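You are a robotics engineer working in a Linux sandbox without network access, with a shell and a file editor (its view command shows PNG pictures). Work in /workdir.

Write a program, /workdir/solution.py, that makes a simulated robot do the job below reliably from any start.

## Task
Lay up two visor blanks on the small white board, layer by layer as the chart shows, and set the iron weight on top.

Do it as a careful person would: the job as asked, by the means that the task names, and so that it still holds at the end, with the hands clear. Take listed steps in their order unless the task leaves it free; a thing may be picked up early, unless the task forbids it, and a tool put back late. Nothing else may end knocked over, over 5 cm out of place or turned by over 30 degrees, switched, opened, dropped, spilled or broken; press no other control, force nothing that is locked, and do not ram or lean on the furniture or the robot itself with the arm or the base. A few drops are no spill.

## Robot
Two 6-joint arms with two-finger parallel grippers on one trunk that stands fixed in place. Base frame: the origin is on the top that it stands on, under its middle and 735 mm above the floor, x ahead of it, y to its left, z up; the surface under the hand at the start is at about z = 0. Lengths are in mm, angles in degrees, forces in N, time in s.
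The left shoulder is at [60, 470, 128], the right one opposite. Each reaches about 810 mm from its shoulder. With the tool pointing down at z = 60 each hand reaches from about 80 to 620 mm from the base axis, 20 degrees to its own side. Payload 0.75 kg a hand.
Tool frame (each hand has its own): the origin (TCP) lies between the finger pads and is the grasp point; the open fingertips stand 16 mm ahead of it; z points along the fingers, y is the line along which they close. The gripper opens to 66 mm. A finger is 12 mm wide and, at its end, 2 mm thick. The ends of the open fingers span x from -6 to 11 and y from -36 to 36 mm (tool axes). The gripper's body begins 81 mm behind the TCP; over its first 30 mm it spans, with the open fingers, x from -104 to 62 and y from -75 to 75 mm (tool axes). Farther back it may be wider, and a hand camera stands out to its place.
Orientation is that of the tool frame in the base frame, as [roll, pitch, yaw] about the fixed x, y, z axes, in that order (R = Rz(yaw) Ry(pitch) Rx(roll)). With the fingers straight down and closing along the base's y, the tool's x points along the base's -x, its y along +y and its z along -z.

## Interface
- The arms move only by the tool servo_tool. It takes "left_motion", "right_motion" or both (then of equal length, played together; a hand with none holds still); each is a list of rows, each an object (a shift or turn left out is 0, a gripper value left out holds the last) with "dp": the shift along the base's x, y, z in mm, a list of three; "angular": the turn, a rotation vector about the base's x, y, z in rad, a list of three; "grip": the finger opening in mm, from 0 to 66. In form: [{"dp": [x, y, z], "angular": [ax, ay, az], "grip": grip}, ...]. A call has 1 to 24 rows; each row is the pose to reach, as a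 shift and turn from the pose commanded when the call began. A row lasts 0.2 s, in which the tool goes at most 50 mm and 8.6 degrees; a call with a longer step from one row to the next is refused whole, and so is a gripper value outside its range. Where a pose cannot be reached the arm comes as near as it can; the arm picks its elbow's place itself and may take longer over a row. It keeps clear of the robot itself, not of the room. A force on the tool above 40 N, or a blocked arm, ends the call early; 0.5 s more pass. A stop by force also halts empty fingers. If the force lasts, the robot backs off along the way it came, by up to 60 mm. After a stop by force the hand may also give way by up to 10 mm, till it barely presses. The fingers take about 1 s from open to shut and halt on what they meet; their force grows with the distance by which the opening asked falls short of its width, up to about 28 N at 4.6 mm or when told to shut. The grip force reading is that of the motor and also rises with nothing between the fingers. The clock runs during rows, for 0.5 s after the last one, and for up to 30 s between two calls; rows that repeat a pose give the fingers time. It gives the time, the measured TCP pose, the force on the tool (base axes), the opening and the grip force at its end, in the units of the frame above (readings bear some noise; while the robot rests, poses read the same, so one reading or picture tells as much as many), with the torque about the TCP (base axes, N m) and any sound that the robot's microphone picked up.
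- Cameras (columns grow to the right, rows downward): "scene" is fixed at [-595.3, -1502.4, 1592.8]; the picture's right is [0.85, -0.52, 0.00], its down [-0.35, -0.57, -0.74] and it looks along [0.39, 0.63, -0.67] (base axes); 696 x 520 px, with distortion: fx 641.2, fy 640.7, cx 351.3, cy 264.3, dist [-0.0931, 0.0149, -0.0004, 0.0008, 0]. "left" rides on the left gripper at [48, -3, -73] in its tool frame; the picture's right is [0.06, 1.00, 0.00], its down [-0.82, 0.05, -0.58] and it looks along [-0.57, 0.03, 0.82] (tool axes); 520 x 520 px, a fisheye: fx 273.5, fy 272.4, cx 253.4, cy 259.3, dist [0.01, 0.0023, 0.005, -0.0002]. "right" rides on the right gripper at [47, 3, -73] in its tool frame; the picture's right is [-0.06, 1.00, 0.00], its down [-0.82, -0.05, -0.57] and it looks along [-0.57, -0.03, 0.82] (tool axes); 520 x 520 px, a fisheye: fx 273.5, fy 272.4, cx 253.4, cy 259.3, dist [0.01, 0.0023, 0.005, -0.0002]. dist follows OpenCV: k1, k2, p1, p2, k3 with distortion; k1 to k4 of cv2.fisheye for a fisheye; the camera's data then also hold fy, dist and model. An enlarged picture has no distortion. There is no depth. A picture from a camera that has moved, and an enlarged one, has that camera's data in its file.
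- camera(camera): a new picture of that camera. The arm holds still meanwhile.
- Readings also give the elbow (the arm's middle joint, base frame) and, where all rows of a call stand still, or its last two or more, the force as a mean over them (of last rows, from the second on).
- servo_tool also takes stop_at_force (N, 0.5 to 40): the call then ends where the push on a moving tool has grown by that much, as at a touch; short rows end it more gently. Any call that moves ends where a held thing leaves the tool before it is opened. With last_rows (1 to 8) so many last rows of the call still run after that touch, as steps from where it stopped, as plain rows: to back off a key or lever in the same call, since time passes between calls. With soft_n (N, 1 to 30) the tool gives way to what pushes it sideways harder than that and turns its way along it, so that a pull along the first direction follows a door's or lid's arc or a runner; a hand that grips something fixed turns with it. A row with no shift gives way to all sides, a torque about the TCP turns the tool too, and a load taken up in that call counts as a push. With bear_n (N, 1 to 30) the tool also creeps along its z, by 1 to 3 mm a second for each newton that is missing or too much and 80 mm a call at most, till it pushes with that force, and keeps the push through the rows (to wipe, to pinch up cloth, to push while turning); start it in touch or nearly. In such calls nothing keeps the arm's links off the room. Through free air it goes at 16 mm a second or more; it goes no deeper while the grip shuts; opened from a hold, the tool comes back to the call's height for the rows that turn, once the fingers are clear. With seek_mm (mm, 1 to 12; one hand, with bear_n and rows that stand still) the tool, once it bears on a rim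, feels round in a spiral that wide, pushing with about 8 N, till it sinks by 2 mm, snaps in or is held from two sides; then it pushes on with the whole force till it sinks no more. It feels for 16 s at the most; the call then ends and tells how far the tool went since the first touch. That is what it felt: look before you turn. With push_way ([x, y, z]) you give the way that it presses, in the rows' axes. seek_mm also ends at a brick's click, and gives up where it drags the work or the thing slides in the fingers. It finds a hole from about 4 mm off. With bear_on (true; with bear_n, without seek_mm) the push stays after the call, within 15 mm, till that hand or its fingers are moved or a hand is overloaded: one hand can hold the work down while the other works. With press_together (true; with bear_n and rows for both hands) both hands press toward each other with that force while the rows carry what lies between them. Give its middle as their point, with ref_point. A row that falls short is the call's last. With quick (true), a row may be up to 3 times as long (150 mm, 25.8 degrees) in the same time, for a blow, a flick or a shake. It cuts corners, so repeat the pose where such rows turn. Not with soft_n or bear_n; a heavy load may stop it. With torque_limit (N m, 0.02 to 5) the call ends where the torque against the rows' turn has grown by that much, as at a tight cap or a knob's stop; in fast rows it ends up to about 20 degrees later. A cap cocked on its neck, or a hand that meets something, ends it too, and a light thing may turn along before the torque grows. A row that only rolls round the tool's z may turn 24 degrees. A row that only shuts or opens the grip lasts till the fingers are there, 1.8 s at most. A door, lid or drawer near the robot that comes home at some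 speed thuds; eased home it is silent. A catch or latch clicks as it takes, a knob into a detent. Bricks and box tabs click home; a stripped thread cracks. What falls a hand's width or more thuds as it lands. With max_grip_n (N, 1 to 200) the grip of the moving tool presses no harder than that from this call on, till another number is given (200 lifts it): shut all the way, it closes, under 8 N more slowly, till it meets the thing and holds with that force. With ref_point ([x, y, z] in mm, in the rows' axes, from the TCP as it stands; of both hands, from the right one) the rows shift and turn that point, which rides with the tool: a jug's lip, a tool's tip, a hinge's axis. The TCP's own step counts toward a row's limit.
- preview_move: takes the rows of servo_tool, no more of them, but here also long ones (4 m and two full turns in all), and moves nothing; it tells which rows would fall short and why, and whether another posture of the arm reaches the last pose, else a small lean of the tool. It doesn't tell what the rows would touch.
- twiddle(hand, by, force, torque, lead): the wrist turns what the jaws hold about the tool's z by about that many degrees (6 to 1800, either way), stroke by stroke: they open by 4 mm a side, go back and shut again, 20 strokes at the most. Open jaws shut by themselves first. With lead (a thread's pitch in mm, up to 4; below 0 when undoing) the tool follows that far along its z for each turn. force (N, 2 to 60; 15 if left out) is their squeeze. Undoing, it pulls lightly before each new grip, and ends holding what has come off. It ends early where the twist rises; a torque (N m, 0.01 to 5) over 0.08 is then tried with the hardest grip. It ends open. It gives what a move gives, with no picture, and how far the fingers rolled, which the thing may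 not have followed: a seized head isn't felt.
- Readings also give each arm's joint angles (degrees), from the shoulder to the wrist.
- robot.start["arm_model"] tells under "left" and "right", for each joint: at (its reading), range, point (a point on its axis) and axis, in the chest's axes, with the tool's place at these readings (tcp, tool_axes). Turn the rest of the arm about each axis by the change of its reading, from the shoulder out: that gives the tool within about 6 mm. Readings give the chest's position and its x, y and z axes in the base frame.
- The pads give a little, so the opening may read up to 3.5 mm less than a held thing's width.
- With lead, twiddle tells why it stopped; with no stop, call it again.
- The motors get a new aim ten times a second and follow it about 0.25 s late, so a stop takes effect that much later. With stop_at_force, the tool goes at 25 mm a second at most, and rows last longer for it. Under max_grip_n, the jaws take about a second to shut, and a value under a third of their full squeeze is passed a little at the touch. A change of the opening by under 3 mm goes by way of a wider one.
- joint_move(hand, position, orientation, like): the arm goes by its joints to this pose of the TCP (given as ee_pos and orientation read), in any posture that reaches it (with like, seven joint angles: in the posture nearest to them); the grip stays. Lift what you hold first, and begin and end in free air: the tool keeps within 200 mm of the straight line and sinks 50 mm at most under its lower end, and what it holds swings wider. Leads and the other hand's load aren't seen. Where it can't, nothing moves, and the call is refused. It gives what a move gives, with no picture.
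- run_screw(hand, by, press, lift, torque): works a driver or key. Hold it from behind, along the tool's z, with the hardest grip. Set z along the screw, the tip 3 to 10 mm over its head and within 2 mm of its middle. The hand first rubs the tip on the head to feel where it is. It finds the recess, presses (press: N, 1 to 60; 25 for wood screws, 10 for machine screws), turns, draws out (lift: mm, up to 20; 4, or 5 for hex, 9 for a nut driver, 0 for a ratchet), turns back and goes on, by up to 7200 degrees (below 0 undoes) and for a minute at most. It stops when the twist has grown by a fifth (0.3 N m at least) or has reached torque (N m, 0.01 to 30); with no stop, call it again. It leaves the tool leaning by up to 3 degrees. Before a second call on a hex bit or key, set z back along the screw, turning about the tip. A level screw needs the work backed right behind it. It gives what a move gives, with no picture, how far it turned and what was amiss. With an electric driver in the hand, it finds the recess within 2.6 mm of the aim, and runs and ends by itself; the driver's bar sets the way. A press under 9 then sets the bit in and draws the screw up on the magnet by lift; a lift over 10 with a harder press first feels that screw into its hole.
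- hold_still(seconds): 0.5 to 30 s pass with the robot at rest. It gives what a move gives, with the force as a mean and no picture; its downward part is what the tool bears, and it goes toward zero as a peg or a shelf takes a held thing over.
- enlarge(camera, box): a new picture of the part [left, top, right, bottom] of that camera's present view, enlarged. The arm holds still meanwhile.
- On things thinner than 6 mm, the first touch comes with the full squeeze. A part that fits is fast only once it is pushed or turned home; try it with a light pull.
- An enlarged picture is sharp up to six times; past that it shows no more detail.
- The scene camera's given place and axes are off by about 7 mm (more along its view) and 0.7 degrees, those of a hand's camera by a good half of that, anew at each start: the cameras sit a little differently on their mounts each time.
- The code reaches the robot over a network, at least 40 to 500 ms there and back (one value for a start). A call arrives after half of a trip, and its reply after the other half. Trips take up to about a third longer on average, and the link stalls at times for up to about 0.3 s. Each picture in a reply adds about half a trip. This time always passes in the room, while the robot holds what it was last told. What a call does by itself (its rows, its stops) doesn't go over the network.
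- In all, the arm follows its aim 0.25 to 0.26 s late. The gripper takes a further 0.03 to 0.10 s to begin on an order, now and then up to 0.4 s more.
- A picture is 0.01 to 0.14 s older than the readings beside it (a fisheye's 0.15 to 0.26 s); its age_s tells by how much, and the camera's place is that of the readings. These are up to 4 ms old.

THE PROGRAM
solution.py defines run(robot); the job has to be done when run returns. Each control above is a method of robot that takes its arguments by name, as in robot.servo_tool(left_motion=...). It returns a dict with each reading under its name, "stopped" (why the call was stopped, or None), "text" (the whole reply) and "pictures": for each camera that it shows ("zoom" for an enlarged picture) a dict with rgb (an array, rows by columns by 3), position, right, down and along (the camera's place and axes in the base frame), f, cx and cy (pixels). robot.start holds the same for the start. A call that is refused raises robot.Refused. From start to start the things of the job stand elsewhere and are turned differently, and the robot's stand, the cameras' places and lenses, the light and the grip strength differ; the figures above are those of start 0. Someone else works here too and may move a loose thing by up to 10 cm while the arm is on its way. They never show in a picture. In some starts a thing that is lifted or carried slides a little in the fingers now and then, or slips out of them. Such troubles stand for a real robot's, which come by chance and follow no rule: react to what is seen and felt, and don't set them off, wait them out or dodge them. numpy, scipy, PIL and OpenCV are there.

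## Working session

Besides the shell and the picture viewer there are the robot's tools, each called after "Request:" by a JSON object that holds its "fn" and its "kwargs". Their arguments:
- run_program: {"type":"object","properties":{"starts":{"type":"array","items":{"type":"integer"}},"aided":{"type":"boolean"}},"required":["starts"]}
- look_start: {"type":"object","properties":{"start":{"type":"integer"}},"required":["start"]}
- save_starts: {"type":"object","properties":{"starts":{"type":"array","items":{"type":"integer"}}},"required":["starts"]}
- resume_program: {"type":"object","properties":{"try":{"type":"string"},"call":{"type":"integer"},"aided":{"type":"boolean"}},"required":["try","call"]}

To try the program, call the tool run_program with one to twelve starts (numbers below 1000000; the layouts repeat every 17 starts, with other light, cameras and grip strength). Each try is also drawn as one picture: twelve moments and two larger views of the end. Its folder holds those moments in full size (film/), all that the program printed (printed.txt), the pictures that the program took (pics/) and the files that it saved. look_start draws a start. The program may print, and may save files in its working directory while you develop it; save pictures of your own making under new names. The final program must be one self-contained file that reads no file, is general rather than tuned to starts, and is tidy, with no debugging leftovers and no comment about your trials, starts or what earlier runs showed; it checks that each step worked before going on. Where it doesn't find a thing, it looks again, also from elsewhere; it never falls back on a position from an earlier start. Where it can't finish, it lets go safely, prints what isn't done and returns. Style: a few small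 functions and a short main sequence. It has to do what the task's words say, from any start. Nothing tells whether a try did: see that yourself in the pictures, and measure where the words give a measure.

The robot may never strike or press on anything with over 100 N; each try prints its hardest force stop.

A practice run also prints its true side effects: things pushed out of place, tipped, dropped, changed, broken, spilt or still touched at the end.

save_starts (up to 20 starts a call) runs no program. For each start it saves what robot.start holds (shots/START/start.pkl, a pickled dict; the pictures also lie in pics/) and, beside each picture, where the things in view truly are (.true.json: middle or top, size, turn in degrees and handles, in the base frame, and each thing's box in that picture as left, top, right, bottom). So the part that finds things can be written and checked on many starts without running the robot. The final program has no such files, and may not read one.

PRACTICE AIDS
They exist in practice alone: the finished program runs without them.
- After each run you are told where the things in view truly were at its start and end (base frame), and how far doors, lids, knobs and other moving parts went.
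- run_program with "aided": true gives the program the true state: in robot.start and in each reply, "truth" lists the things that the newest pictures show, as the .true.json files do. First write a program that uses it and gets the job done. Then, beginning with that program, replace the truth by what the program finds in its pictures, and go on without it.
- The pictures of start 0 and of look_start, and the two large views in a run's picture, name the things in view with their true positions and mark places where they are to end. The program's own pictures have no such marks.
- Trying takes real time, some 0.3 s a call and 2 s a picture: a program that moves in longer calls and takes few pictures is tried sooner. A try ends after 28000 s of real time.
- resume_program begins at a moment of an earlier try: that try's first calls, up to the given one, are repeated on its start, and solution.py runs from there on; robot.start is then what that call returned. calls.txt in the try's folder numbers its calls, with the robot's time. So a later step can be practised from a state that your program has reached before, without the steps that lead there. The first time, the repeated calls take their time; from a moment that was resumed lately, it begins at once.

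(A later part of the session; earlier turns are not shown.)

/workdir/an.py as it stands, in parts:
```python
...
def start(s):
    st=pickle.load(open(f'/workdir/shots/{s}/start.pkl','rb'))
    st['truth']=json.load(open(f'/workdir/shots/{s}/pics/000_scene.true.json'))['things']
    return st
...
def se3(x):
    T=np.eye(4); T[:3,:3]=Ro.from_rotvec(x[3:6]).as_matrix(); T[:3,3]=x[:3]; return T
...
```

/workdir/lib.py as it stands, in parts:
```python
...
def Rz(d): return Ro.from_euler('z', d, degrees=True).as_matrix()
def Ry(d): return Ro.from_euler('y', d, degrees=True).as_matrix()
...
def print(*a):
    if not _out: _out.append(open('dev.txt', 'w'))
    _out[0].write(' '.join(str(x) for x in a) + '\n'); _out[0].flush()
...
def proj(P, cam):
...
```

```bash
cd /workdir; cat >> an.py <<'EOF'
J6=[0,1,3,4,5,6]
class Kin:
    def __init__(s,st,side):
        m=st['arm_model'][side]; s.q0=np.array(m['at'])[J6]; s.pt=np.array(m['point'])[J6]+st['chest position']; s.ax=np.array(m['axis'])[J6]; s.ax/=np.linalg.norm(s.ax,axis=1)[:,None]
        s.T0=np.eye(4); s.T0[:3,:3]=Ro.from_matrix(np.array(m['tool_axes']).T).as_matrix(); s.T0[:3,3]=np.array(m['tcp'])+st['chest position']
    def fk(s,q,full=False):
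        T=np.eye(4); A=[];P=[]
        for a,p,d in zip(s.ax,s.pt,np.radians(q-s.q0)):
            A.append(T[:3,:3]@a); P.append(T[:3,:3]@p+T[:3,3])
            E=np.eye(4); E[:3,:3]=Ro.from_rotvec(a*d).as_matrix(); E[:3,3]=p-E[:3,:3]@p; T=T@E
        T=T@s.T0
        return (T,np.array(A),np.array(P)) if full else T
def toolT(rep,side):
    T=np.eye(4); T[:3,:3]=Ro.from_euler('xyz',rep[side+'_orientation'],degrees=True).as_matrix(); T[:3,3]=rep[side+'_ee_pos']; return T
def diff(A,B): return np.r_[A[:3,3]-B[:3,3],np.degrees(Ro.from_matrix(A[:3,:3]@B[:3,:3].T).as_rotvec())]
EOF
cat > a2.py <<'EOF'
from an import *
for run in ['006_start8','006_start5','006_start11']:
    st=pickle.load(open(f'runs/{run}/log.pkl','rb'))[-1]['rep']; D=pickle.load(open(f'runs/{run}/poses.pkl','rb'))
    for side in ['left','right']:
        K=Kin(st,side); d=[x for x in D if x['side']==side and x['n']>55]
        e=np.array([diff(K.fk(x['q'][J6]),toolT(x['last'],side)) for x in d]); 
        M=np.array([np.linalg.inv(toolT(x['last'],side))@x['T0'] for x in d])
        print(run,side,len(d),'fk-read mean',e.mean(0),'sd',e.std(0),'mount',M[:,:3,3].mean(0),M[:,:3,3].std(0))
        M0=M.mean(0)
        def model(x,k,use):
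            q=k['q'][J6]; T,A,P=K.fk(q,True)
            tau=np.array([np.cross(T[:3,3]-100*T[:3,2]-P[j],[0,0,-1])@A[j] for j in range(6)])/300
            dq=x[:6]+(np.r_[0,x[12:16],0]*tau if 'g' in use else 0)
            U=K.fk(q+dq)
            B=se3(np.r_[x[16:19],np.radians(x[19:22])]) if 'b' in use else np.eye(4)
            return B@U@M0@se3(np.r_[x[6:9],np.radians(x[9:12])])
        for use in ['','g','gb']:
            def f(x): return np.r_[np.concatenate([diff(model(x,k,use),k['T'])/np.r_[k['sd'][:3]+1,np.degrees(k['sd'][3:])+.2] for k in d]),x[:6]/4,x[6:9]/5,x[9:12]/1,x[12:16]/2,x[16:19]/5,x[19:]/1]
            r=least_squares(f,np.zeros(22),loss='soft_l1'); e=np.array([diff(model(r.x,k,use),k['T']) for k in d])
            print('  ',use.ljust(2),'dq',r.x[:6],'cam',r.x[6:12],'g',r.x[12:16],'b',r.x[16:] if 'b' in use else '','\n        rms',e.std(0))
EOF
sed -i 's/^from lib import proj.*/from lib import proj, Rz, Rx, Ry, DOWN, tilted\nnp.set_printoptions(precision=2, suppress=True, linewidth=200)/' an.py; python3 a2.py
```

```text
006_start8 left 19 fk-read mean [ 0.09  0.03  0.19 -0.   -0.01  0.01] sd [0.18 0.18 0.25 0.04 0.05 0.06] mount [ 48.16  -3.05 -72.41] [1.03 1.06 0.45]
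      dq [ 0.71 -1.16  1.02 -0.96 -1.34  1.75] cam [-0.39  1.53  5.41 -0.28 -0.08 -0.16] g [0. 0. 0. 0.] b  
        rms [14.85  3.44  4.71  0.92  0.6   2.39]
   g  dq [ 0.72 -1.77  0.85 -0.89 -1.18  1.78] cam [-0.57  1.3   5.65 -0.3  -0.07 -0.15] g [0.59 0.15 2.72 1.85] b  
        rms [14.86  3.28  5.    0.86  0.55  2.36]
   gb dq [ 0.58 -1.    0.14 -0.96 -1.35  1.67] cam [-0.52  0.95  6.32 -0.27 -0.08 -0.15] g [0.58 0.81 3.17 1.18] b [-0.31 -0.98  3.   -0.25 -0.48  0.02] 
        rms [14.99  3.25  5.18  0.9   0.54  2.36]
006_start8 right 7 fk-read mean [ 0.15  0.03  0.17  0.02 -0.02  0.01] sd [0.16 0.16 0.24 0.05 0.03 0.02] mount [ 48.1    3.01 -72.48] [0.5  0.59 0.37]
      dq [ 0.17  0.27 -0.16  0.55  0.64  4.28] cam [-2.27  1.61  1.77  0.15  0.05  0.37] g [0. 0. 0. 0.] b  
        rms [0.95 4.93 2.92 1.02 0.58 0.83]
   g  dq [0.17 1.05 0.08 0.56 0.67 4.28] cam [-2.22  1.64  1.21  0.08  0.04  0.36] g [-0.39 -0.38 -0.01 -0.  ] b  
        rms [1.04 5.   2.61 1.12 0.53 0.83]
   gb dq [-0.96  2.   -0.23  2.14  1.3   4.02] cam [-1.5  -0.47  3.71 -0.09  0.11  0.38] g [-0.74 -0.21 -0.02  0.08] b [ 2.38  0.14 -3.84 -0.07 -1.95  0.78] 
        rms [1.26 5.23 2.81 1.26 0.45 0.51]
006_start5 left 20 fk-read mean [-0.19  0.06 -0.16  0.01  0.   -0.03] sd [0.19 0.17 0.22 0.05 0.06 0.04] mount [ 47.57  -2.87 -72.16] [0.83 1.03 0.55]
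      dq [-1.09 -0.5   0.17  2.76  0.02 -0.15] cam [-1.37 -3.22 -4.6   0.16 -0.14 -0.03] g [0. 0. 0. 0.] b  
        rms [3.68 3.9  1.95 0.73 0.78 0.41]
   g  dq [-1.11 -0.39  0.16  2.83  0.09 -0.16] cam [-1.41 -3.36 -4.31  0.13 -0.14 -0.03] g [-0.1  -0.06  1.68  0.05] b  
        rms [3.71 3.85 1.95 0.73 0.76 0.43]
   gb dq [-0.74 -0.22 -0.97  2.3  -0.46  0.23] cam [-1.39 -4.1  -3.17  0.14 -0.12 -0.04] g [0.41 1.32 1.71 0.39] b [-0.26 -0.78 10.19 -0.73  0.02  0.1 ] 
        rms [3.43 3.71 1.31 0.64 0.78 0.42]
006_start5 right 11 fk-read mean [-0.19  0.14 -0.    0.04 -0.01  0.02] sd [0.17 0.27 0.22 0.03 0.03 0.05] mount [ 47.41   2.3  -72.74] [0.55 0.61 0.24]
      dq [ 2.08  1.   -1.05 -5.38  0.94  0.28] cam [ 4.28  1.77 -1.69 -0.5   0.24  0.05] g [0. 0. 0. 0.] b  
        rms [3.47 6.31 1.58 1.16 0.49 0.35]
   g  dq [ 2.03  2.05 -1.29 -5.35  0.74  0.24] cam [ 3.99  2.25 -3.67 -0.57  0.22  0.04] g [-0.51  0.2  -0.    0.04] b  
        rms [3.32 6.17 1.4  1.21 0.44 0.35]
   gb dq [ 1.62  1.39 -0.66 -5.18  0.61  0.2 ] cam [ 2.66 -0.94 -2.96 -0.55  0.27  0.11] g [-0.36  0.3  -0.01  0.08] b [ 0.46  3.51  1.35 -0.06 -0.31  0.4 ] 
        rms [2.05 5.86 1.04 1.19 0.45 0.36]
006_start11 left 20 fk-read mean [ 0.02  0.21 -0.17  0.01 -0.    0.  ] sd [0.22 0.26 0.22 0.05 0.05 0.04] mount [ 48.11  -3.11 -72.18] [1.   1.14 0.49]
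      dq [ 1.15  0.35 -0.79 -2.8   1.08 -1.38] cam [ 0.1  -3.21 -5.07 -0.74 -0.17 -0.02] g [0. 0. 0. 0.] b  
        rms [2.63 2.   1.56 0.47 0.71 0.34]
   g  dq [ 1.18 -0.11 -1.23 -2.8   1.11 -1.34] cam [-0.03 -3.23 -5.13 -0.76 -0.17 -0.02] g [0.43 0.53 0.38 0.73] b  
        rms [2.6  2.08 1.62 0.45 0.7  0.34]
   gb dq [ 0.49 -0.95 -0.36 -2.79  0.63 -1.58] cam [-0.1  -4.31 -4.76 -0.7  -0.21 -0.03] g [0.9  0.8  1.65 0.97] b [ 0.68 -3.76  3.93 -0.14 -0.23 -0.42] 
        rms [2.08 1.77 1.33 0.34 0.7  0.33]
006_start11 right 8 fk-read mean [ 0.01  0.25 -0.25 -0.01 -0.   -0.01] sd [0.25 0.25 0.22 0.06 0.04 0.06] mount [ 48.24   2.54 -72.71] [0.46 0.72 0.2 ]
      dq [-0.29 -0.38  0.83  0.24 -0.41  3.6 ] cam [ 1.16  8.26  4.8   0.53 -0.21  0.02] g [0. 0. 0. 0.] b  
        rms [4.35 1.17 1.11 0.28 0.81 0.15]
   g  dq [-0.35  0.97  0.46  0.26 -0.55  3.53] cam [ 0.56  8.9   2.35  0.44 -0.18  0.06] g [-0.62  0.31 -0.02  0.04] b  
        rms [4.21 1.37 0.77 0.34 0.72 0.16]
   gb dq [ 0.35  0.34  0.35 -0.38 -0.02  4.95] cam [ 1.75 11.53  0.6   0.44 -0.26  0.  ] g [ 0.    0.3  -0.01 -0.01] b [ 1.99 -1.3   2.39  1.1   0.49  0.69] 
        rms [1.94 1.2  0.49 0.27 0.69 0.11]
```

```bash
cd /workdir; cat > a3.py <<'EOF'
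from an import *
np.set_printoptions(precision=1, suppress=True, linewidth=200)
for run,side in [('006_start11','left'),('006_start5','left')]:
    st=pickle.load(open(f'runs/{run}/log.pkl','rb'))[-1]['rep']; D=pickle.load(open(f'runs/{run}/poses.pkl','rb'))
    K=Kin(st,side); d=[x for x in D if x['side']==side]
    M0=np.array([np.linalg.inv(toolT(x['last'],side))@x['T0'] for x in d]).mean(0)
    def model(x,k): return K.fk(k['q'][J6]+x[:6])@M0@se3(np.r_[x[6:9],np.radians(x[9:12])])
    def f(x): return np.r_[np.concatenate([diff(model(x,k),k['T'])/np.r_[k['sd'][:3]+1,np.degrees(k['sd'][3:])+.2] for k in d]),x[:6]/4,x[6:9]/5,x[9:12]/1]
    r=least_squares(f,np.zeros(12),loss='soft_l1'); print(run,r.x)
    qp=K.q0
    for k in d:
        q=k['q'][J6]
        s=least_squares(lambda y: np.r_[diff(model(np.r_[r.x[:6]+y,r.x[6:]],k),k['T'])*[1,1,1,4,4,4],y*.5],np.zeros(6))
        T=toolT(k['last'],side)
        print('q',q,'move',''.join('+' if v>.5 else '-' if v<-.5 else '0' for v in q-qp),'res',diff(k['T'],model(r.x,k)),'dq',s.x,'off',k['T0'][:3,3]-(T@M0)[:3,3]); qp=q
EOF
python3 a3.py
```

```text
006_start11 [ 1.2  0.4 -0.8 -2.8  1.1 -1.4  0.1 -3.2 -5.1 -0.7 -0.2 -0. ]
q [ 43.1  -4.7 101.2   0.1  84.6  42.8] move --+0-- res [ 3.4  0.4 -0.9 -0.3  0.6 -0. ] dq [-0.7  0.5 -0.3  0.6  0.  -0.7] off [-1.4  1.1 -0.7]
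q [ 20.9  -9.3 121.    0.5  68.5  20.5] move --+0-- res [-3.1  0.6 -1.  -0.3 -0.4  0.2] dq [ 0.  -0.7  0.8  0.2 -0.6  0.2] off [-1.1  1.1 -0. ]
q [ 20.8 -11.3 114.9   0.5  77.5  20.5] move 0--0+0 res [-2.4  1.2  0.3 -0.7 -0.2  0.2] dq [-0.3 -0.7  0.6  0.5 -0.3 -0.2] off [-1.2  1.   1.3]
q [ 12.9   1.8 112.3  -0.1  65.9  52.4] move -+---+ res [ 2.2 -4.1  0.   0.3  0.9  0.4] dq [ 0.5  0.9 -1.  -0.   1.1  0.9] off [-0.4  0.7 -0.3]
q [ 41.5 -12.3 128.9   1.3  64.9 -48.5] move +-++-- res [-1.3  0.   0.3  0.2 -0.4 -0. ] dq [ 0.4 -0.3  0.2 -0.5 -0.1  0.5] off [-1.5  0.2 -0. ]
q [ 42.6   1.  117.4   0.7  63.4 -97.4] move ++---- res [ 1.6  0.2  0.7  0.3 -0.  -0.1] dq [-0.1  0.2 -0.3 -0.3  0.4 -0.1] off [-1.2 -0.2 -0.2]
q [  43.9    0.9  114.7   -1.    67.6 -175.1] move +0--+- res [ 2.  -0.1 -0.1  0.1  0.2 -0.1] dq [-0.3  0.3 -0.4  0.   0.2 -0.4] off [-1.9  0.2  0.5]
q [  45.     0.8  114.3   -1.1   67.7 -175.2] move +00000 res [ 2.6 -0.9 -0.2  0.2  0.3 -0.5] dq [-0.3  0.5 -0.6  0.   0.4 -0.8] off [-1.7 -0.4  0.7]
q [  45.7    0.8  114.1   -1.7   67.8 -175.1] move +00-00 res [ 2.4 -0.2 -0.8  0.2  0.3 -0.2] dq [-0.3  0.5 -0.4  0.   0.2 -0.5] off [-2.   0.2  0.3]
q [  45.8    0.8  114.1   -1.8   67.7 -175.1] move 000000 res [ 2.4 -0.5 -0.5  0.2  0.4 -0.2] dq [-0.3  0.5 -0.6  0.1  0.4 -0.6] off [-2.1  0.3  0.3]
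q [ 38.1   7.8 104.    1.4  70.4 -55.3] move -+-+++ res [0.8 0.1 1.6 0.2 0.1 0.4] dq [-0.1  0.1 -0.4 -0.1  0.5  0.3] off [-0.7  0.2 -0.3]
q [   5.9   -2.4  118.    -1.1   68.1 -135.9] move --+--- res [-2.6 -1.1  0.9  0.  -0.5 -0.2] dq [ 0.3 -0.7  0.7 -0.1 -0.4  0.1] off [-1.7  1.4 -0.4]
q [ -16.2    2.6  120.9   19.4   65.5 -148.8] move -+++-- res [-1.3 -2.7 -0.3 -0.1 -0.   0.2] dq [ 0.3 -0.3  0.4  0.3 -0.2  0.4] off [-1.5  0.5 -0.4]
q [ -27.3   16.2  120.1   38.1   74.1 -171.8] move -+-++- res [ 0.1 -1.6  2.2  0.3 -0.   0. ] dq [ 0.3 -0.5  0.1 -0.1 -0.1  0.5] off [-0.9  0.5 -0.2]
q [ -25.7   19.9  116.    38.4   75.  -170.4] move ++-0++ res [ 3.5 -6.1  0.3  0.3  2.6  0.5] dq [ 1.5  0.5 -1.2 -0.4  1.1  3.6] off [-1.7  0.6 -0.1]
q [ 48.7  -2.1 135.9  87.4  33.4 -25.9] move +-++-+ res [ 2.1  1.1 -1.7  0.7 -0.5  0.7] dq [-0.2 -0.1  0.1 -0.6 -0.9  0.4] off [-1.1  0.8 -0.3]
q [ 42.4  17.4 102.   46.6  72.1 -22.7] move -+--++ res [ 7.6 -5.3  4.3  1.6  0.3 -0.9] dq [ 0.1  1.6 -3.4 -1.7  2.3  2. ] off [-0.5  0.7 -0.6]
q [ 27.9  21.   98.2  16.2  97.  -66.1] move -+--+- res [ 1.5 -0.5  2.5 -0.  -0.3 -0.1] dq [ 0.  -0.1 -0.5 -0.2  0.3  0.1] off [-0.7  0.4  0.1]
q [  9.1  15.8 108.8   4.6  96.  -83.1] move --+--- res [-2.2  0.3  3.3 -0.2 -0.8  0.1] dq [-0.  -1.   0.5  0.1 -0.4  0. ] off [-1.   1.2  0. ]
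q [ 11.9 -20.  114.9  -0.7  87.2  10.4] move +-+--+ res [-1.9 -0.3 -1.6 -0.6 -0.1  0.1] dq [-0.1 -0.4  0.6  0.6 -0.5 -0.1] off [-0.8  0.6  0.2]
006_start5 [-1.1 -0.5  0.2  2.8  0.  -0.2 -1.4 -3.2 -4.6  0.2 -0.1 -0. ]
q [ 43.5  -4.7 101.    0.   84.5  43.2] move --+0-- res [ 0.7  1.7 -0.3 -0.3  0.4  0.2] dq [-0.5 -0.1  0.2  0.5 -0.  -0.4] off [-0.5 -0.8 -0.5]
q [ 20.8  -9.3 121.    0.5  68.6  20.5] move --+0-- res [-1.3  2.  -1.  -0.3 -0.3  0.2] dq [-0.4 -0.4  0.6  0.2 -0.5 -0.3] off [-0.2 -0.8 -0.1]
q [ 20.7 -11.8 115.1   0.5  77.9  20.4] move 0--0+0 res [-1.9  1.8  0.  -0.3 -0.2  0. ] dq [-0.3 -0.6  0.5  0.2 -0.2 -0.3] off [-0.3 -1.1  1. ]
q [ 12.4   1.7 112.8   0.1  65.6  51.7] move -+-0-+ res [ 2.   0.9 -0.3 -0.1  0.5  0.2] dq [-0.3  0.5 -0.5  0.2  0.4 -0.1] off [ 0.4 -1.4 -0.4]
q [ 41.3 -12.2 128.5   1.2  65.3 -48.8] move +-++0- res [ 1.9 -1.3  2.1 -0.1  0.5 -0.1] dq [-0.2  0.4 -0.8  0.4  0.8 -0.4] off [-0.3 -1.6  0.4]
q [ 42.7   1.3 117.2   0.5  63.3 -97.5] move ++---- res [-1.9  1.3  0.7 -0.5 -0.1  0.4] dq [-0.1 -0.6  0.5  0.3 -0.4  0.1] off [-0.  -1.5  0.2]
q [  43.8    0.8  114.6   -1.1   67.8 -175.1] move +0--+- res [-2.6  0.4  2.5 -0.3 -0.5  0. ] dq [ 0.3 -0.7  0.5 -0.1 -0.3  0.3] off [-0.  -1.6  0.5]
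q [  45.7    0.7  114.    -1.7   67.9 -175.1] move +0--00 res [ 2.5 -1.  -0.7 -0.   1.  -0.2] dq [-0.5  0.7 -0.8  0.7  0.9 -0.9] off [-0.3 -2.1  0.2]
q [  46.     0.7  113.7   -1.7   68.1 -175. ] move 000000 res [-2.   2.5  2.7 -0.8 -0.4  0.1] dq [-0.1 -1.   0.8  0.3 -0.6 -0.2] off [-0.3 -1.5  0.5]
q [  46.2    0.7  113.6   -1.8   68.1 -175.4] move 000000 res [ 2.6 -0.9 -0.9  0.   1.2 -0.2] dq [-0.5  0.8 -0.9  0.8  1.  -1. ] off [-0.3 -1.7  0.2]
q [ 38.1   7.9 103.5   1.5  71.1 -55.9] move -+-+++ res [ 0.3 -8.8  1.2  2.   0.2 -0.7] dq [ 1.6  1.4 -1.8 -1.5  1.6  1.5] off [ 0.1 -1.4  0.2]
q [   5.3   -2.7  117.8   -1.2   68.3 -137. ] move --+--- res [ 0.   0.7 -2.2 -0.5  0.2 -0.1] dq [-0.3  0.2  0.1  0.5 -0.1 -0.7] off [ 0.1 -1.1  0.1]
q [ -16.3    2.8  120.    19.1   66.  -148.9] move -+++-- res [ 0.5 -0.2 -3.2 -0.5  0.5  0. ] dq [-0.1  0.6 -0.1  0.3  0.2 -0.1] off [-0.2 -0.4 -0.7]
q [ -24.8   12.9  119.9   36.    73.  -169.1] move -+0++- res [-0.4  0.7 -3.1  0.1  0.6 -0.2] dq [-0.   0.5 -0.1 -0.4  0.1  0.1] off [-0.8  0.8 -0.8]
q [  2.9  13.1 119.9  53.3  62.  -30.3] move +00+-+ res [ 2.9  0.3  0.9  0.3  1.2 -0.3] dq [ 0.   0.7 -1.1 -1.   0.9  1.4] off [ 0.  -1.6  0. ]
q [ 48.7   0.4 136.6  92.4  34.3 -30.1] move +-++-0 res [-14.9 -14.3   5.1   2.2  -2.5   1.5] dq [ 5.4 -1.9 -0.5 -0.1 -7.2  3.2] off [-1.  -1.3 -0.1]
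q [ 42.6  18.3 102.9  48.3  71.9 -23.5] move -+--++ res [-2.6  0.2  0.6  0.1 -0.3 -0.1] dq [ 0.3 -0.4  0.4 -0.1 -0.3  0.1] off [ 0.7 -0.9 -0.2]
q [ 27.5  22.3  98.2  16.5  97.3 -66.1] move -+--+- res [ 1.4  0.1 -0.   0.1  0.  -0.2] dq [-0.   0.2 -0.3 -0.2  0.2 -0.1] off [ 0.8 -0.6 -0.1]
q [  8.7  17.  108.5   4.2  96.6 -83. ] move --+--- res [ 0.  -0.2  1.3  0.2 -0.5 -0.3] dq [ 0.1 -0.3  0.1 -0.3 -0.2  0. ] off [ 0.6 -0.8 -0.2]
q [ 10.6 -19.5 115.7   0.5  86.2   9.7] move +-+--+ res [-1.4  2.1 -1.4 -0.3 -0.2  0.2] dq [-0.6 -0.4  0.6  0.3 -0.4 -0.4] off [-0.5 -1.6 -0.1]
```

```bash
cd /workdir; python3 - <<'EOF'
from an import *
rows=[]
for s,side in [(5,'right'),(12,'right'),(4,'left')]:
    st=start(s); p=st['pictures'][side]; T=toolT(st,side)
    im=np.clip(p['rgb'][:,:,::-1].astype(float)*2.2,0,255).astype(np.uint8)
    sc=4; im=cv2.resize(im,None,fx=sc,fy=sc,interpolation=cv2.INTER_CUBIC)
    for y in (-33,33):
        for x,c in ((11,(0,255,0)),(-1,(255,0,255)),(-6,(0,0,255))):
            u=(proj(T[:3,:3]@[x,y,16]+T[:3,3],p)[0]+.5)*sc; cv2.circle(im,tuple(u.astype(int)),3,c,-1)
    rows.append(im[175*sc:275*sc,100*sc:420*sc])
cv2.imwrite('view/m.png',np.vstack(rows))
EOF
```

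```text
(no output)
```

View /workdir/view/m.png

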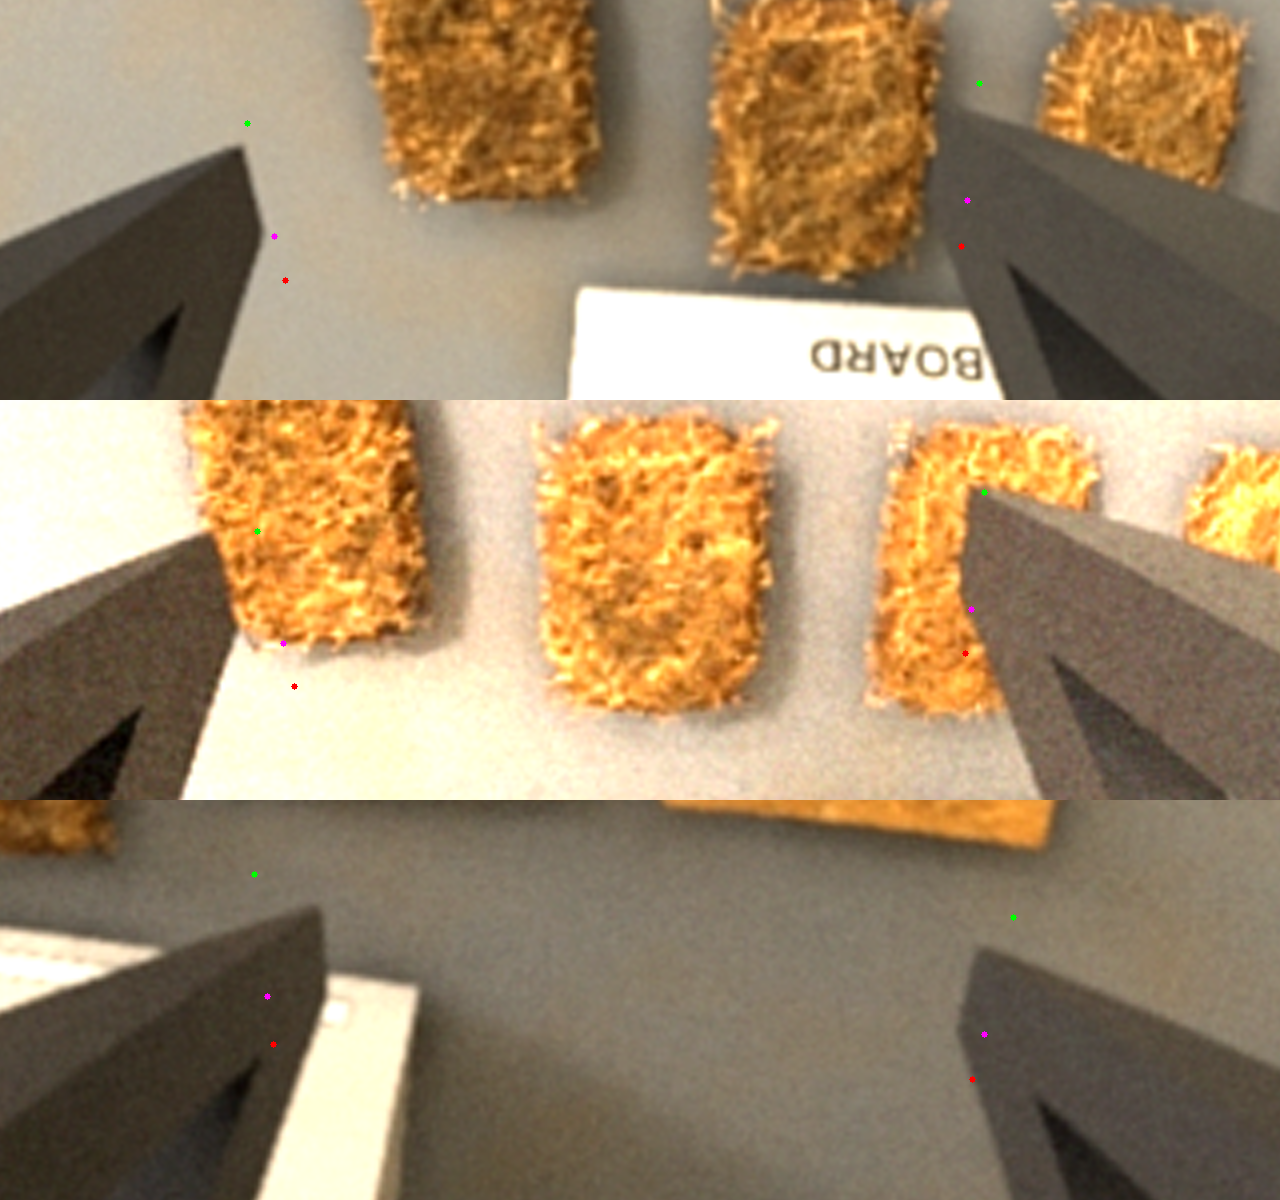

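```bash
cd /workdir; python3 - <<'EOF'
from an import *
ims=[]
for s in [1,4,5,6,8,10,14,15,16]:
    st=start(s); p=st['pictures']['scene']
    X,Y=np.meshgrid(np.arange(950,-200,-2.5),np.arange(900,-700,-2.5),indexing='ij')
    uv=proj(np.c_[X.ravel(),Y.ravel(),0*X.ravel()],p).astype(np.float32).reshape(*X.shape,2)
    im=cv2.remap(p['rgb'][:,:,::-1],uv[...,0],uv[...,1],cv2.INTER_LINEAR)
    for x in range(0,1000,100): cv2.line(im,(0,int((950-x)/2.5)),(8,int((950-x)/2.5)),(0,255,0),1); cv2.putText(im,str(x),(10,int((950-x)/2.5)+4),0,.35,(0,255,0),1)
    for y in range(-600,900,100): cv2.line(im,(int((900-y)/2.5),0),(int((900-y)/2.5),460 if y in(700,) else 8),(0,255,0),1); cv2.putText(im,str(y),(int((900-y)/2.5)-10,20),0,.35,(0,255,0),1)
    cv2.line(im,(0,int((950-700)/2.5)),(640,int((950-700)/2.5)),(0,255,0),1)
    cv2.putText(im,str(s),(600,450),0,.7,(0,255,255),2); ims.append(im)
cv2.imwrite('view/m.png',np.vstack([np.hstack(ims[r:r+3]) for r in range(0,9,3)]))
EOF
```

```text
(no output)
```

View /workdir/view/m.png

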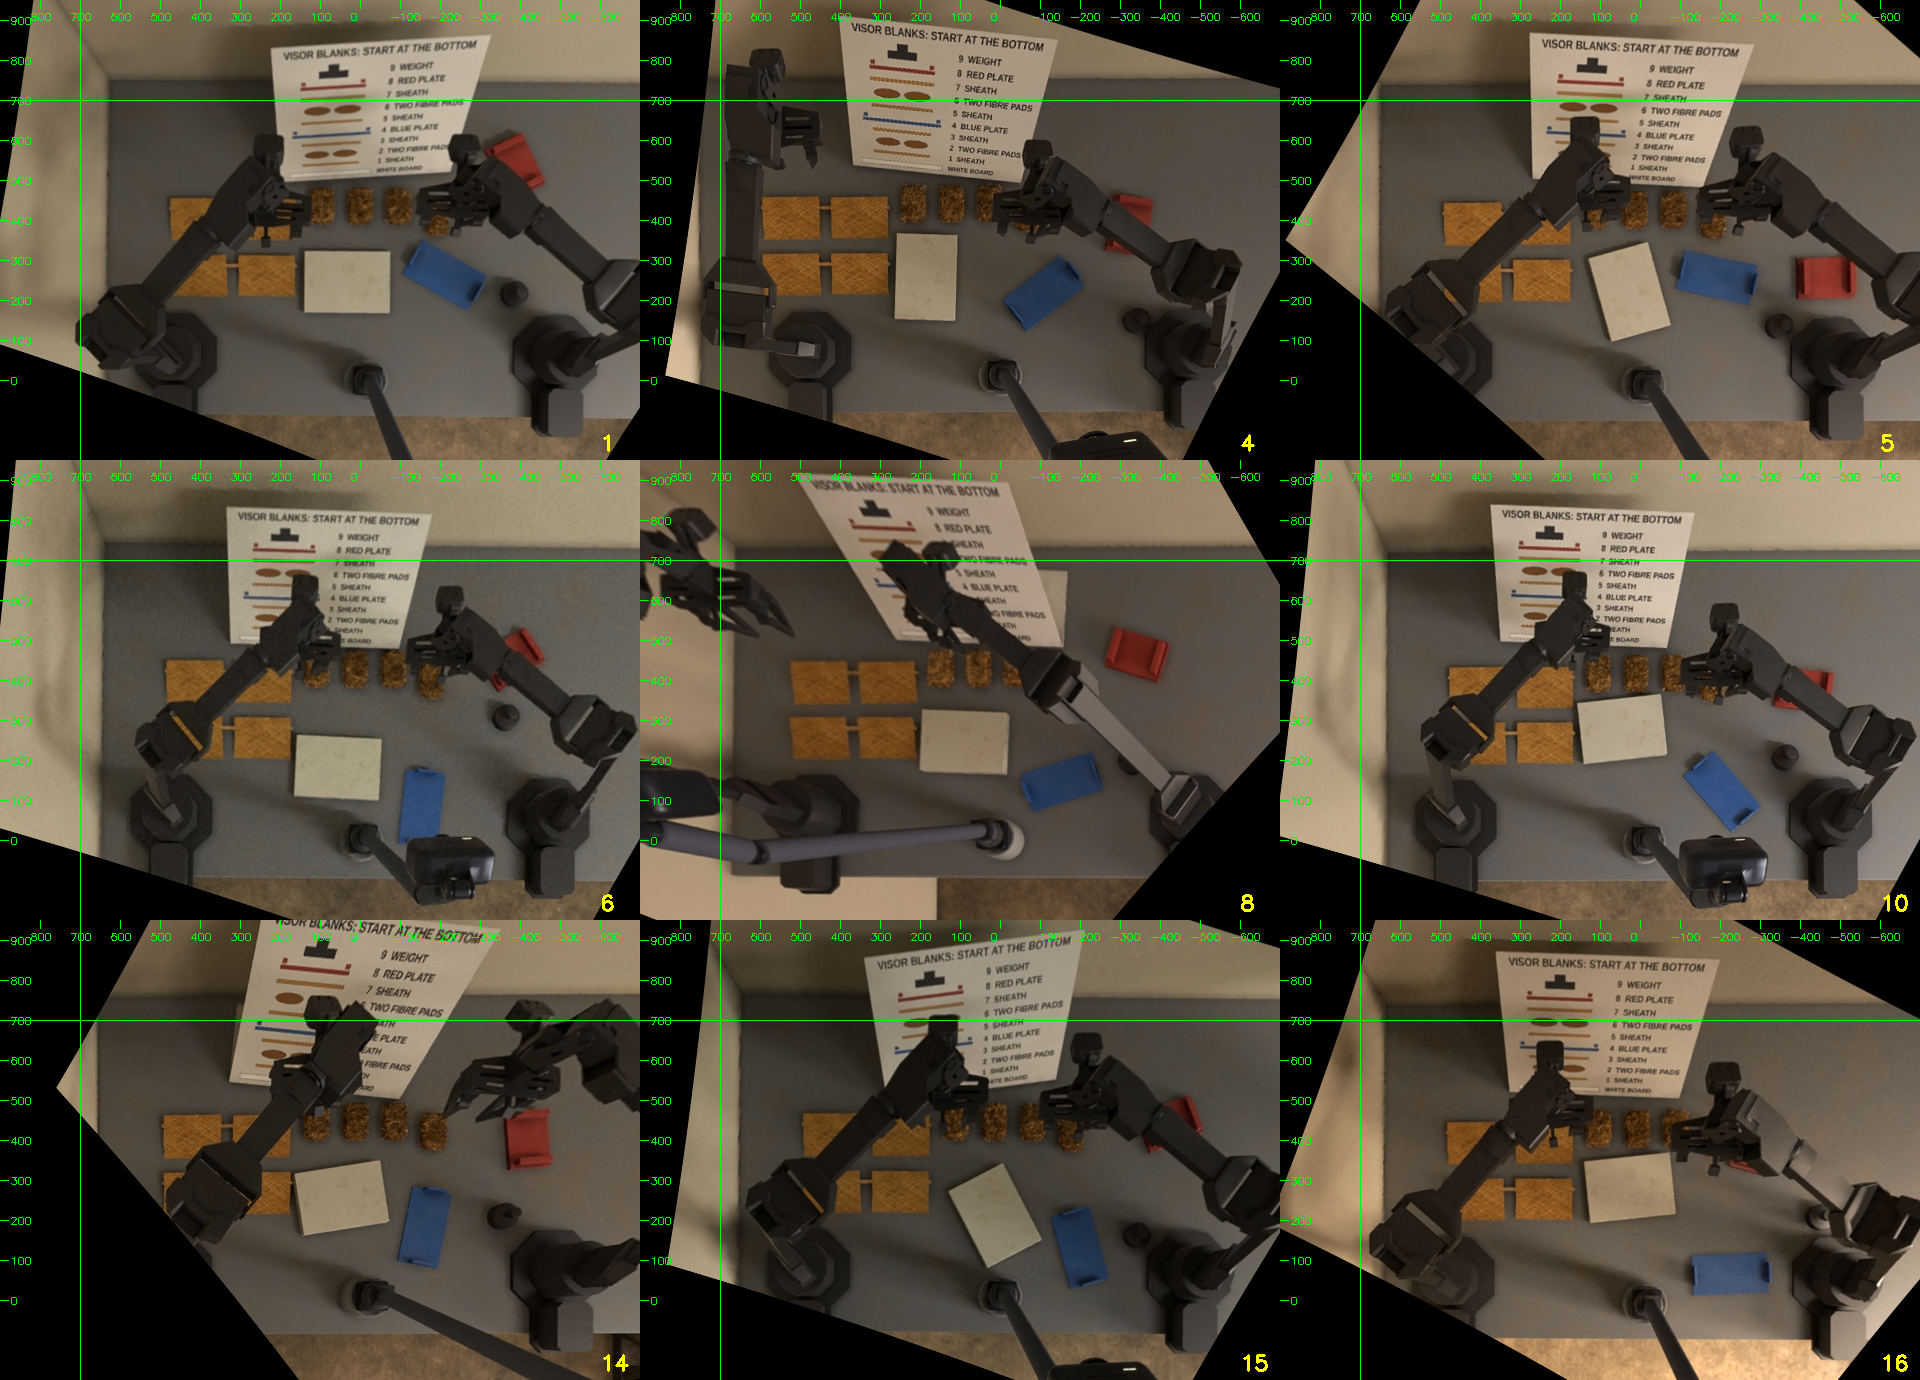

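```bash
cd /workdir; cat > a4.py <<'EOF'
from an import *
np.set_printoptions(precision=1, suppress=True, linewidth=200)
def fk(q,s):
    R=Rz(s*q[0])@Ry(q[1]); p=np.array([60,-470*s,128.])+R@[60,0,300]; R=R@Ry(q[2]); p=p+R@[0,0,300]; R=R@Rz(s*q[3])@Ry(q[4])@Rz(s*q[5]); return p+R@[0,0,199.7],R
def ik(p,R,s):
    w=p-R@[0,0,199.7]-[60,-470*s,128]; d=np.linalg.norm(w); a=np.hypot(60,300)
    el=np.degrees(np.arccos((d*d-a*a-9e4)/(600*a))); sh=np.degrees(np.arctan2(np.hypot(*w[:2]),w[2])-np.arccos((d*d+a*a-9e4)/(2*a*d))); az=np.degrees(np.arctan2(w[1],w[0]))
    e=Ro.from_matrix((Rz(az)@Ry(sh+el)).T@R).as_euler('ZYZ',degrees=True)
    return np.array([s*az,sh-11.31,el+11.31,s*e[0],e[1],s*e[2]])
if __name__=='__main__':
  for run in ['006_start8','006_start5','006_start11']:
    D=pickle.load(open(f'runs/{run}/poses.pkl','rb')); qp=None; E=[]
    print(run)
    for k in D[21:]+D[1:7]:
        s=1 if k['side']=='right' else -1; q=k['q'][J6]
        p,R=fk(q,s); E.append(p-toolT(k['last'],k['side'])[:3,3]); qc=ik(k['cp'],k['cR'],s)
        if qp is not None and run!='006_start5': print(k['side'][0],'move',qc-qp,'lag',q-qc,'r %.0f'%np.hypot(*(p-[60,-470*s,0])[:2]))
        qp=qc
    print(np.mean(E,0),np.std(E,0))
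EOF
python3 a4.py
```

```text
006_start8
r move [  0.    4.1   9.1   0.  -13.2 -45. ] lag [-0.1 -0.6 -1.1  0.4  1.5  0.2] r 350
r move [  0.   -2.7  -4.8   0.    7.5 -55. ] lag [-0.2  1.8 -0.6  0.6  1.3 -0.1] r 347
r move [-26.5 -21.9  26.3  -0.   -4.3  43.5] lag [-0.1  0.8 -1.1  0.5  1.6 -0.8] r 225
r move [ 0.   2.8  4.   0.  -6.8 60. ] lag [ 0.2 -1.2 -0.9  0.1  1.4  0.1] r 226
r move [-23.2  34.4 -48.8  -0.   14.4 -53.2] lag [ 0.2 -0.6  0.4  0.4  0.2  0.6] r 427
r move [  0.    3.7   6.5   0.  -10.2  45. ] lag [ 0.1 -0.7 -0.4  0.1  0.7  0.2] r 430
r move [   0.    -2.1   -3.    -0.     5.  -115. ] lag [-0.1  1.4 -0.3  0.7  1.3  0.2] r 426
r move [ 33.8  19.3 -37.4  -0.   18.1 103.8] lag [-0.3 -0.3  0.8  0.3 -0.2 -0.2] r 524/workdir/a4.py:7: RuntimeWarning: invalid value encountered in arccos
  el=np.degrees(np.arccos((d*d-a*a-9e4)/(600*a))); sh=np.degrees(np.arctan2(np.hypot(*w[:2]),w[2])-np.arccos((d*d+a*a-9e4)/(2*a*d))); az=np.degrees(np.arctan2(w[1],w[0]))
numpy/linalg/_linalg.py:2431: RuntimeWarning: invalid value encountered in det
  r = _umath_linalg.det(a, signature=signature)
Traceback (most recent call last):
  File "/workdir/a4.py", line 16, in <module>
    p,R=fk(q,s); E.append(p-toolT(k['last'],k['side'])[:3,3]); qc=ik(k['cp'],k['cR'],s)
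                                                                  ~~^^^^^^^^^^^^^^^^^^^
  File "/workdir/a4.py", line 8, in ik
    e=Ro.from_matrix((Rz(az)@Ry(sh+el)).T@R).as_euler('ZYZ',degrees=True)
      ~~~~~~~~~~~~~~^^^^^^^^^^^^^^^^^^^^^^^^
  File "scipy/spatial/transform/_rotation.pyx", line 1159, in scipy.spatial.transform._rotation.Rotation.from_matrix
numpy.linalg.LinAlgError: SVD did not converge
```

```bash
cd /workdir; sed -i 's/        p,R=fk(q,s); E.append/        if np.linalg.norm(k["cp"]-toolT(k["last"],k["side"])[:3,3])>25: qp=None; continue\n        p,R=fk(q,s); E.append/' a4.py; python3 a4.py | tail -32
```

```text
r move [  0.    3.7   6.5   0.  -10.2  45. ] lag [ 0.1 -0.7 -0.4  0.1  0.7  0.2] r 430
r move [   0.    -2.1   -3.    -0.     5.  -115. ] lag [-0.1  1.4 -0.3  0.7  1.3  0.2] r 426
r move [ 33.8  19.3 -37.4  -0.   18.1 103.8] lag [-0.3 -0.3  0.8  0.3 -0.2 -0.2] r 524
l move [-24.6  -0.2  16.    0.  -15.8 -24.6] lag [-0.1 -0.8 -0.4  0.3  0.8 -0.3] r 275
l move [ 0.  -3.  -7.2 -0.  10.1  0. ] lag [-0.3  0.7  0.6  0.4 -0.  -0.5] r 273
l move [ -7.3  16.3  -3.7   0.  -12.7  32.7] lag [ 0.1 -1.   1.   0.1  0.3 -0.5] r 335
l move [  29.1  -21.    22.     0.    -1.  -100.9] lag [-1.2  0.7 -0.7  1.   1.3 -1.1] r 227
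l move [  2.8  15.1 -10.7  -0.   -4.5 -47.2] lag [-0.6 -0.4  0.1  0.7  2.  -0.6] r 290
[0.3 0.2 0.1] [0.2 0.3 0.3]
006_start5
[ 0.2  0.1 -0. ] [0.2 0.3 0.3]
006_start11
r move [  0.    4.    9.1   0.  -13.1 -45. ] lag [-0.2 -0.6 -1.   0.6  1.3  0. ] r 352
r move [  0.   -2.7  -4.8   0.    7.5 -55. ] lag [-0.2  1.7 -0.5  0.8  1.5  0. ] r 349
r move [-18.7 -22.7  27.1   0.   -4.4  51.3] lag [ 0.1  0.6 -1.5  0.9  1.7 -0.5] r 225
r move [ 0.   2.8  4.  -0.  -6.8 60. ] lag [ 0.1 -1.6 -0.6  0.3  1.3 -0.3] r 223
r move [-18.6  27.  -38.2   0.   11.2 -48.6] lag [-0.1 -0.2 -0.3  0.7  0.9  0.1] r 386
r move [  0.    4.3   6.4   0.  -10.7  45. ] lag [-0.  -1.1 -0.3 -0.   0.8 -0. ] r 387
r move [   0.    -2.4   -2.9   -0.     5.3 -115. ] lag [-0.2  1.2 -0.4  0.6  1.9 -0.1] r 383
r move [ 25.1  15.4 -29.2  -0.   13.8  95.1] lag [-0.3 -1.3  1.5  0.4 -0.  -0.5] r 472
r move [ 23.4  13.7 -27.1   0.   13.4  23.4] lag [-0.3 -0.3  0.4  0.3  0.3 -0.3] r 532
r move [  0.   -0.    9.6   0.   -9.6 -45. ] lag [-0.1  0.2 -1.6  0.6  1.3  0.3] r 535
r move [  0.    0.   -9.6  -0.    9.6 -65. ] lag [-0.   1.5 -2.4  0.7  2.5  0.3] r 533
r move [ -5.9   9.1 -16.8   0.    7.7 134.1] lag [ 0.4  1.  -1.7 -0.4  1.2 -0.1] r 556
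r move [  1.7 -31.9  40.7   0.   -8.8 -58.3] lag [-0.4  2.2 -1.8  0.5  0.9  0.3] r 446
l move [-24.1 -21.6  31.7  -0.  -10.1   5.9] lag [-0.1  0.8 -0.6  0.1  0.9 -0.4] r 329
l move [-21.9  -3.5  19.6  -0.  -16.1 -21.9] lag [-0.4 -0.3 -0.4  0.5  0.8 -0.8] r 289
l move [ 0.  -2.9 -7.1  0.  10.   0. ] lag [-0.5  0.6  0.6  0.5 -0.1 -0.8] r 288
l move [ -8.8  14.9  -2.7  -0.  -12.2  31.2] lag [ 0.5 -1.2  0.7 -0.1  0.5 -0. ] r 343
l move [ 30.2 -16.1  18.1   0.   -2.  -99.8] lag [-1.1  0.9 -0.8  1.3  1.4 -1.1] r 258
l move [  0.5  14.6 -11.9  -0.   -2.7 -49.5] lag [-0.6 -0.4 -0.5  0.7  2.7 -0.6] r 323
[ 0.3  0.1 -0.1] [0.3 0.4 0.3]
```

```bash
cd /workdir; python3 - <<'EOF'
from an import *
ims=[]
for run,side in [('006_start8','left'),('006_start11','right')]:
    L=pickle.load(open(f'runs/{run}/log.pkl','rb'))
    m=np.mean([l['rep']['pictures'][side]['rgb'].mean(2) for l in L[:-1] if l['side']==side],0)
    im=np.clip(m*2.2,0,255).astype(np.uint8); im=cv2.cvtColor(cv2.resize(im[150:520],None,fx=2,fy=2,interpolation=cv2.INTER_CUBIC),cv2.COLOR_GRAY2BGR)
    for u in range(0,520,50): cv2.putText(im,str(u),(u*2,12),0,.4,(0,0,255),1); cv2.line(im,(u*2,0),(u*2,20),(0,0,255),1)
    for v in range(200,520,50): cv2.putText(im,str(v),(10,(v-150)*2),0,.4,(0,0,255),1); cv2.line(im,(0,(v-150)*2),(10,(v-150)*2),(0,0,255),1)
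    ims.append(im)
cv2.imwrite('view/m.png',np.vstack(ims))
EOF
```

```text
(no output)
```

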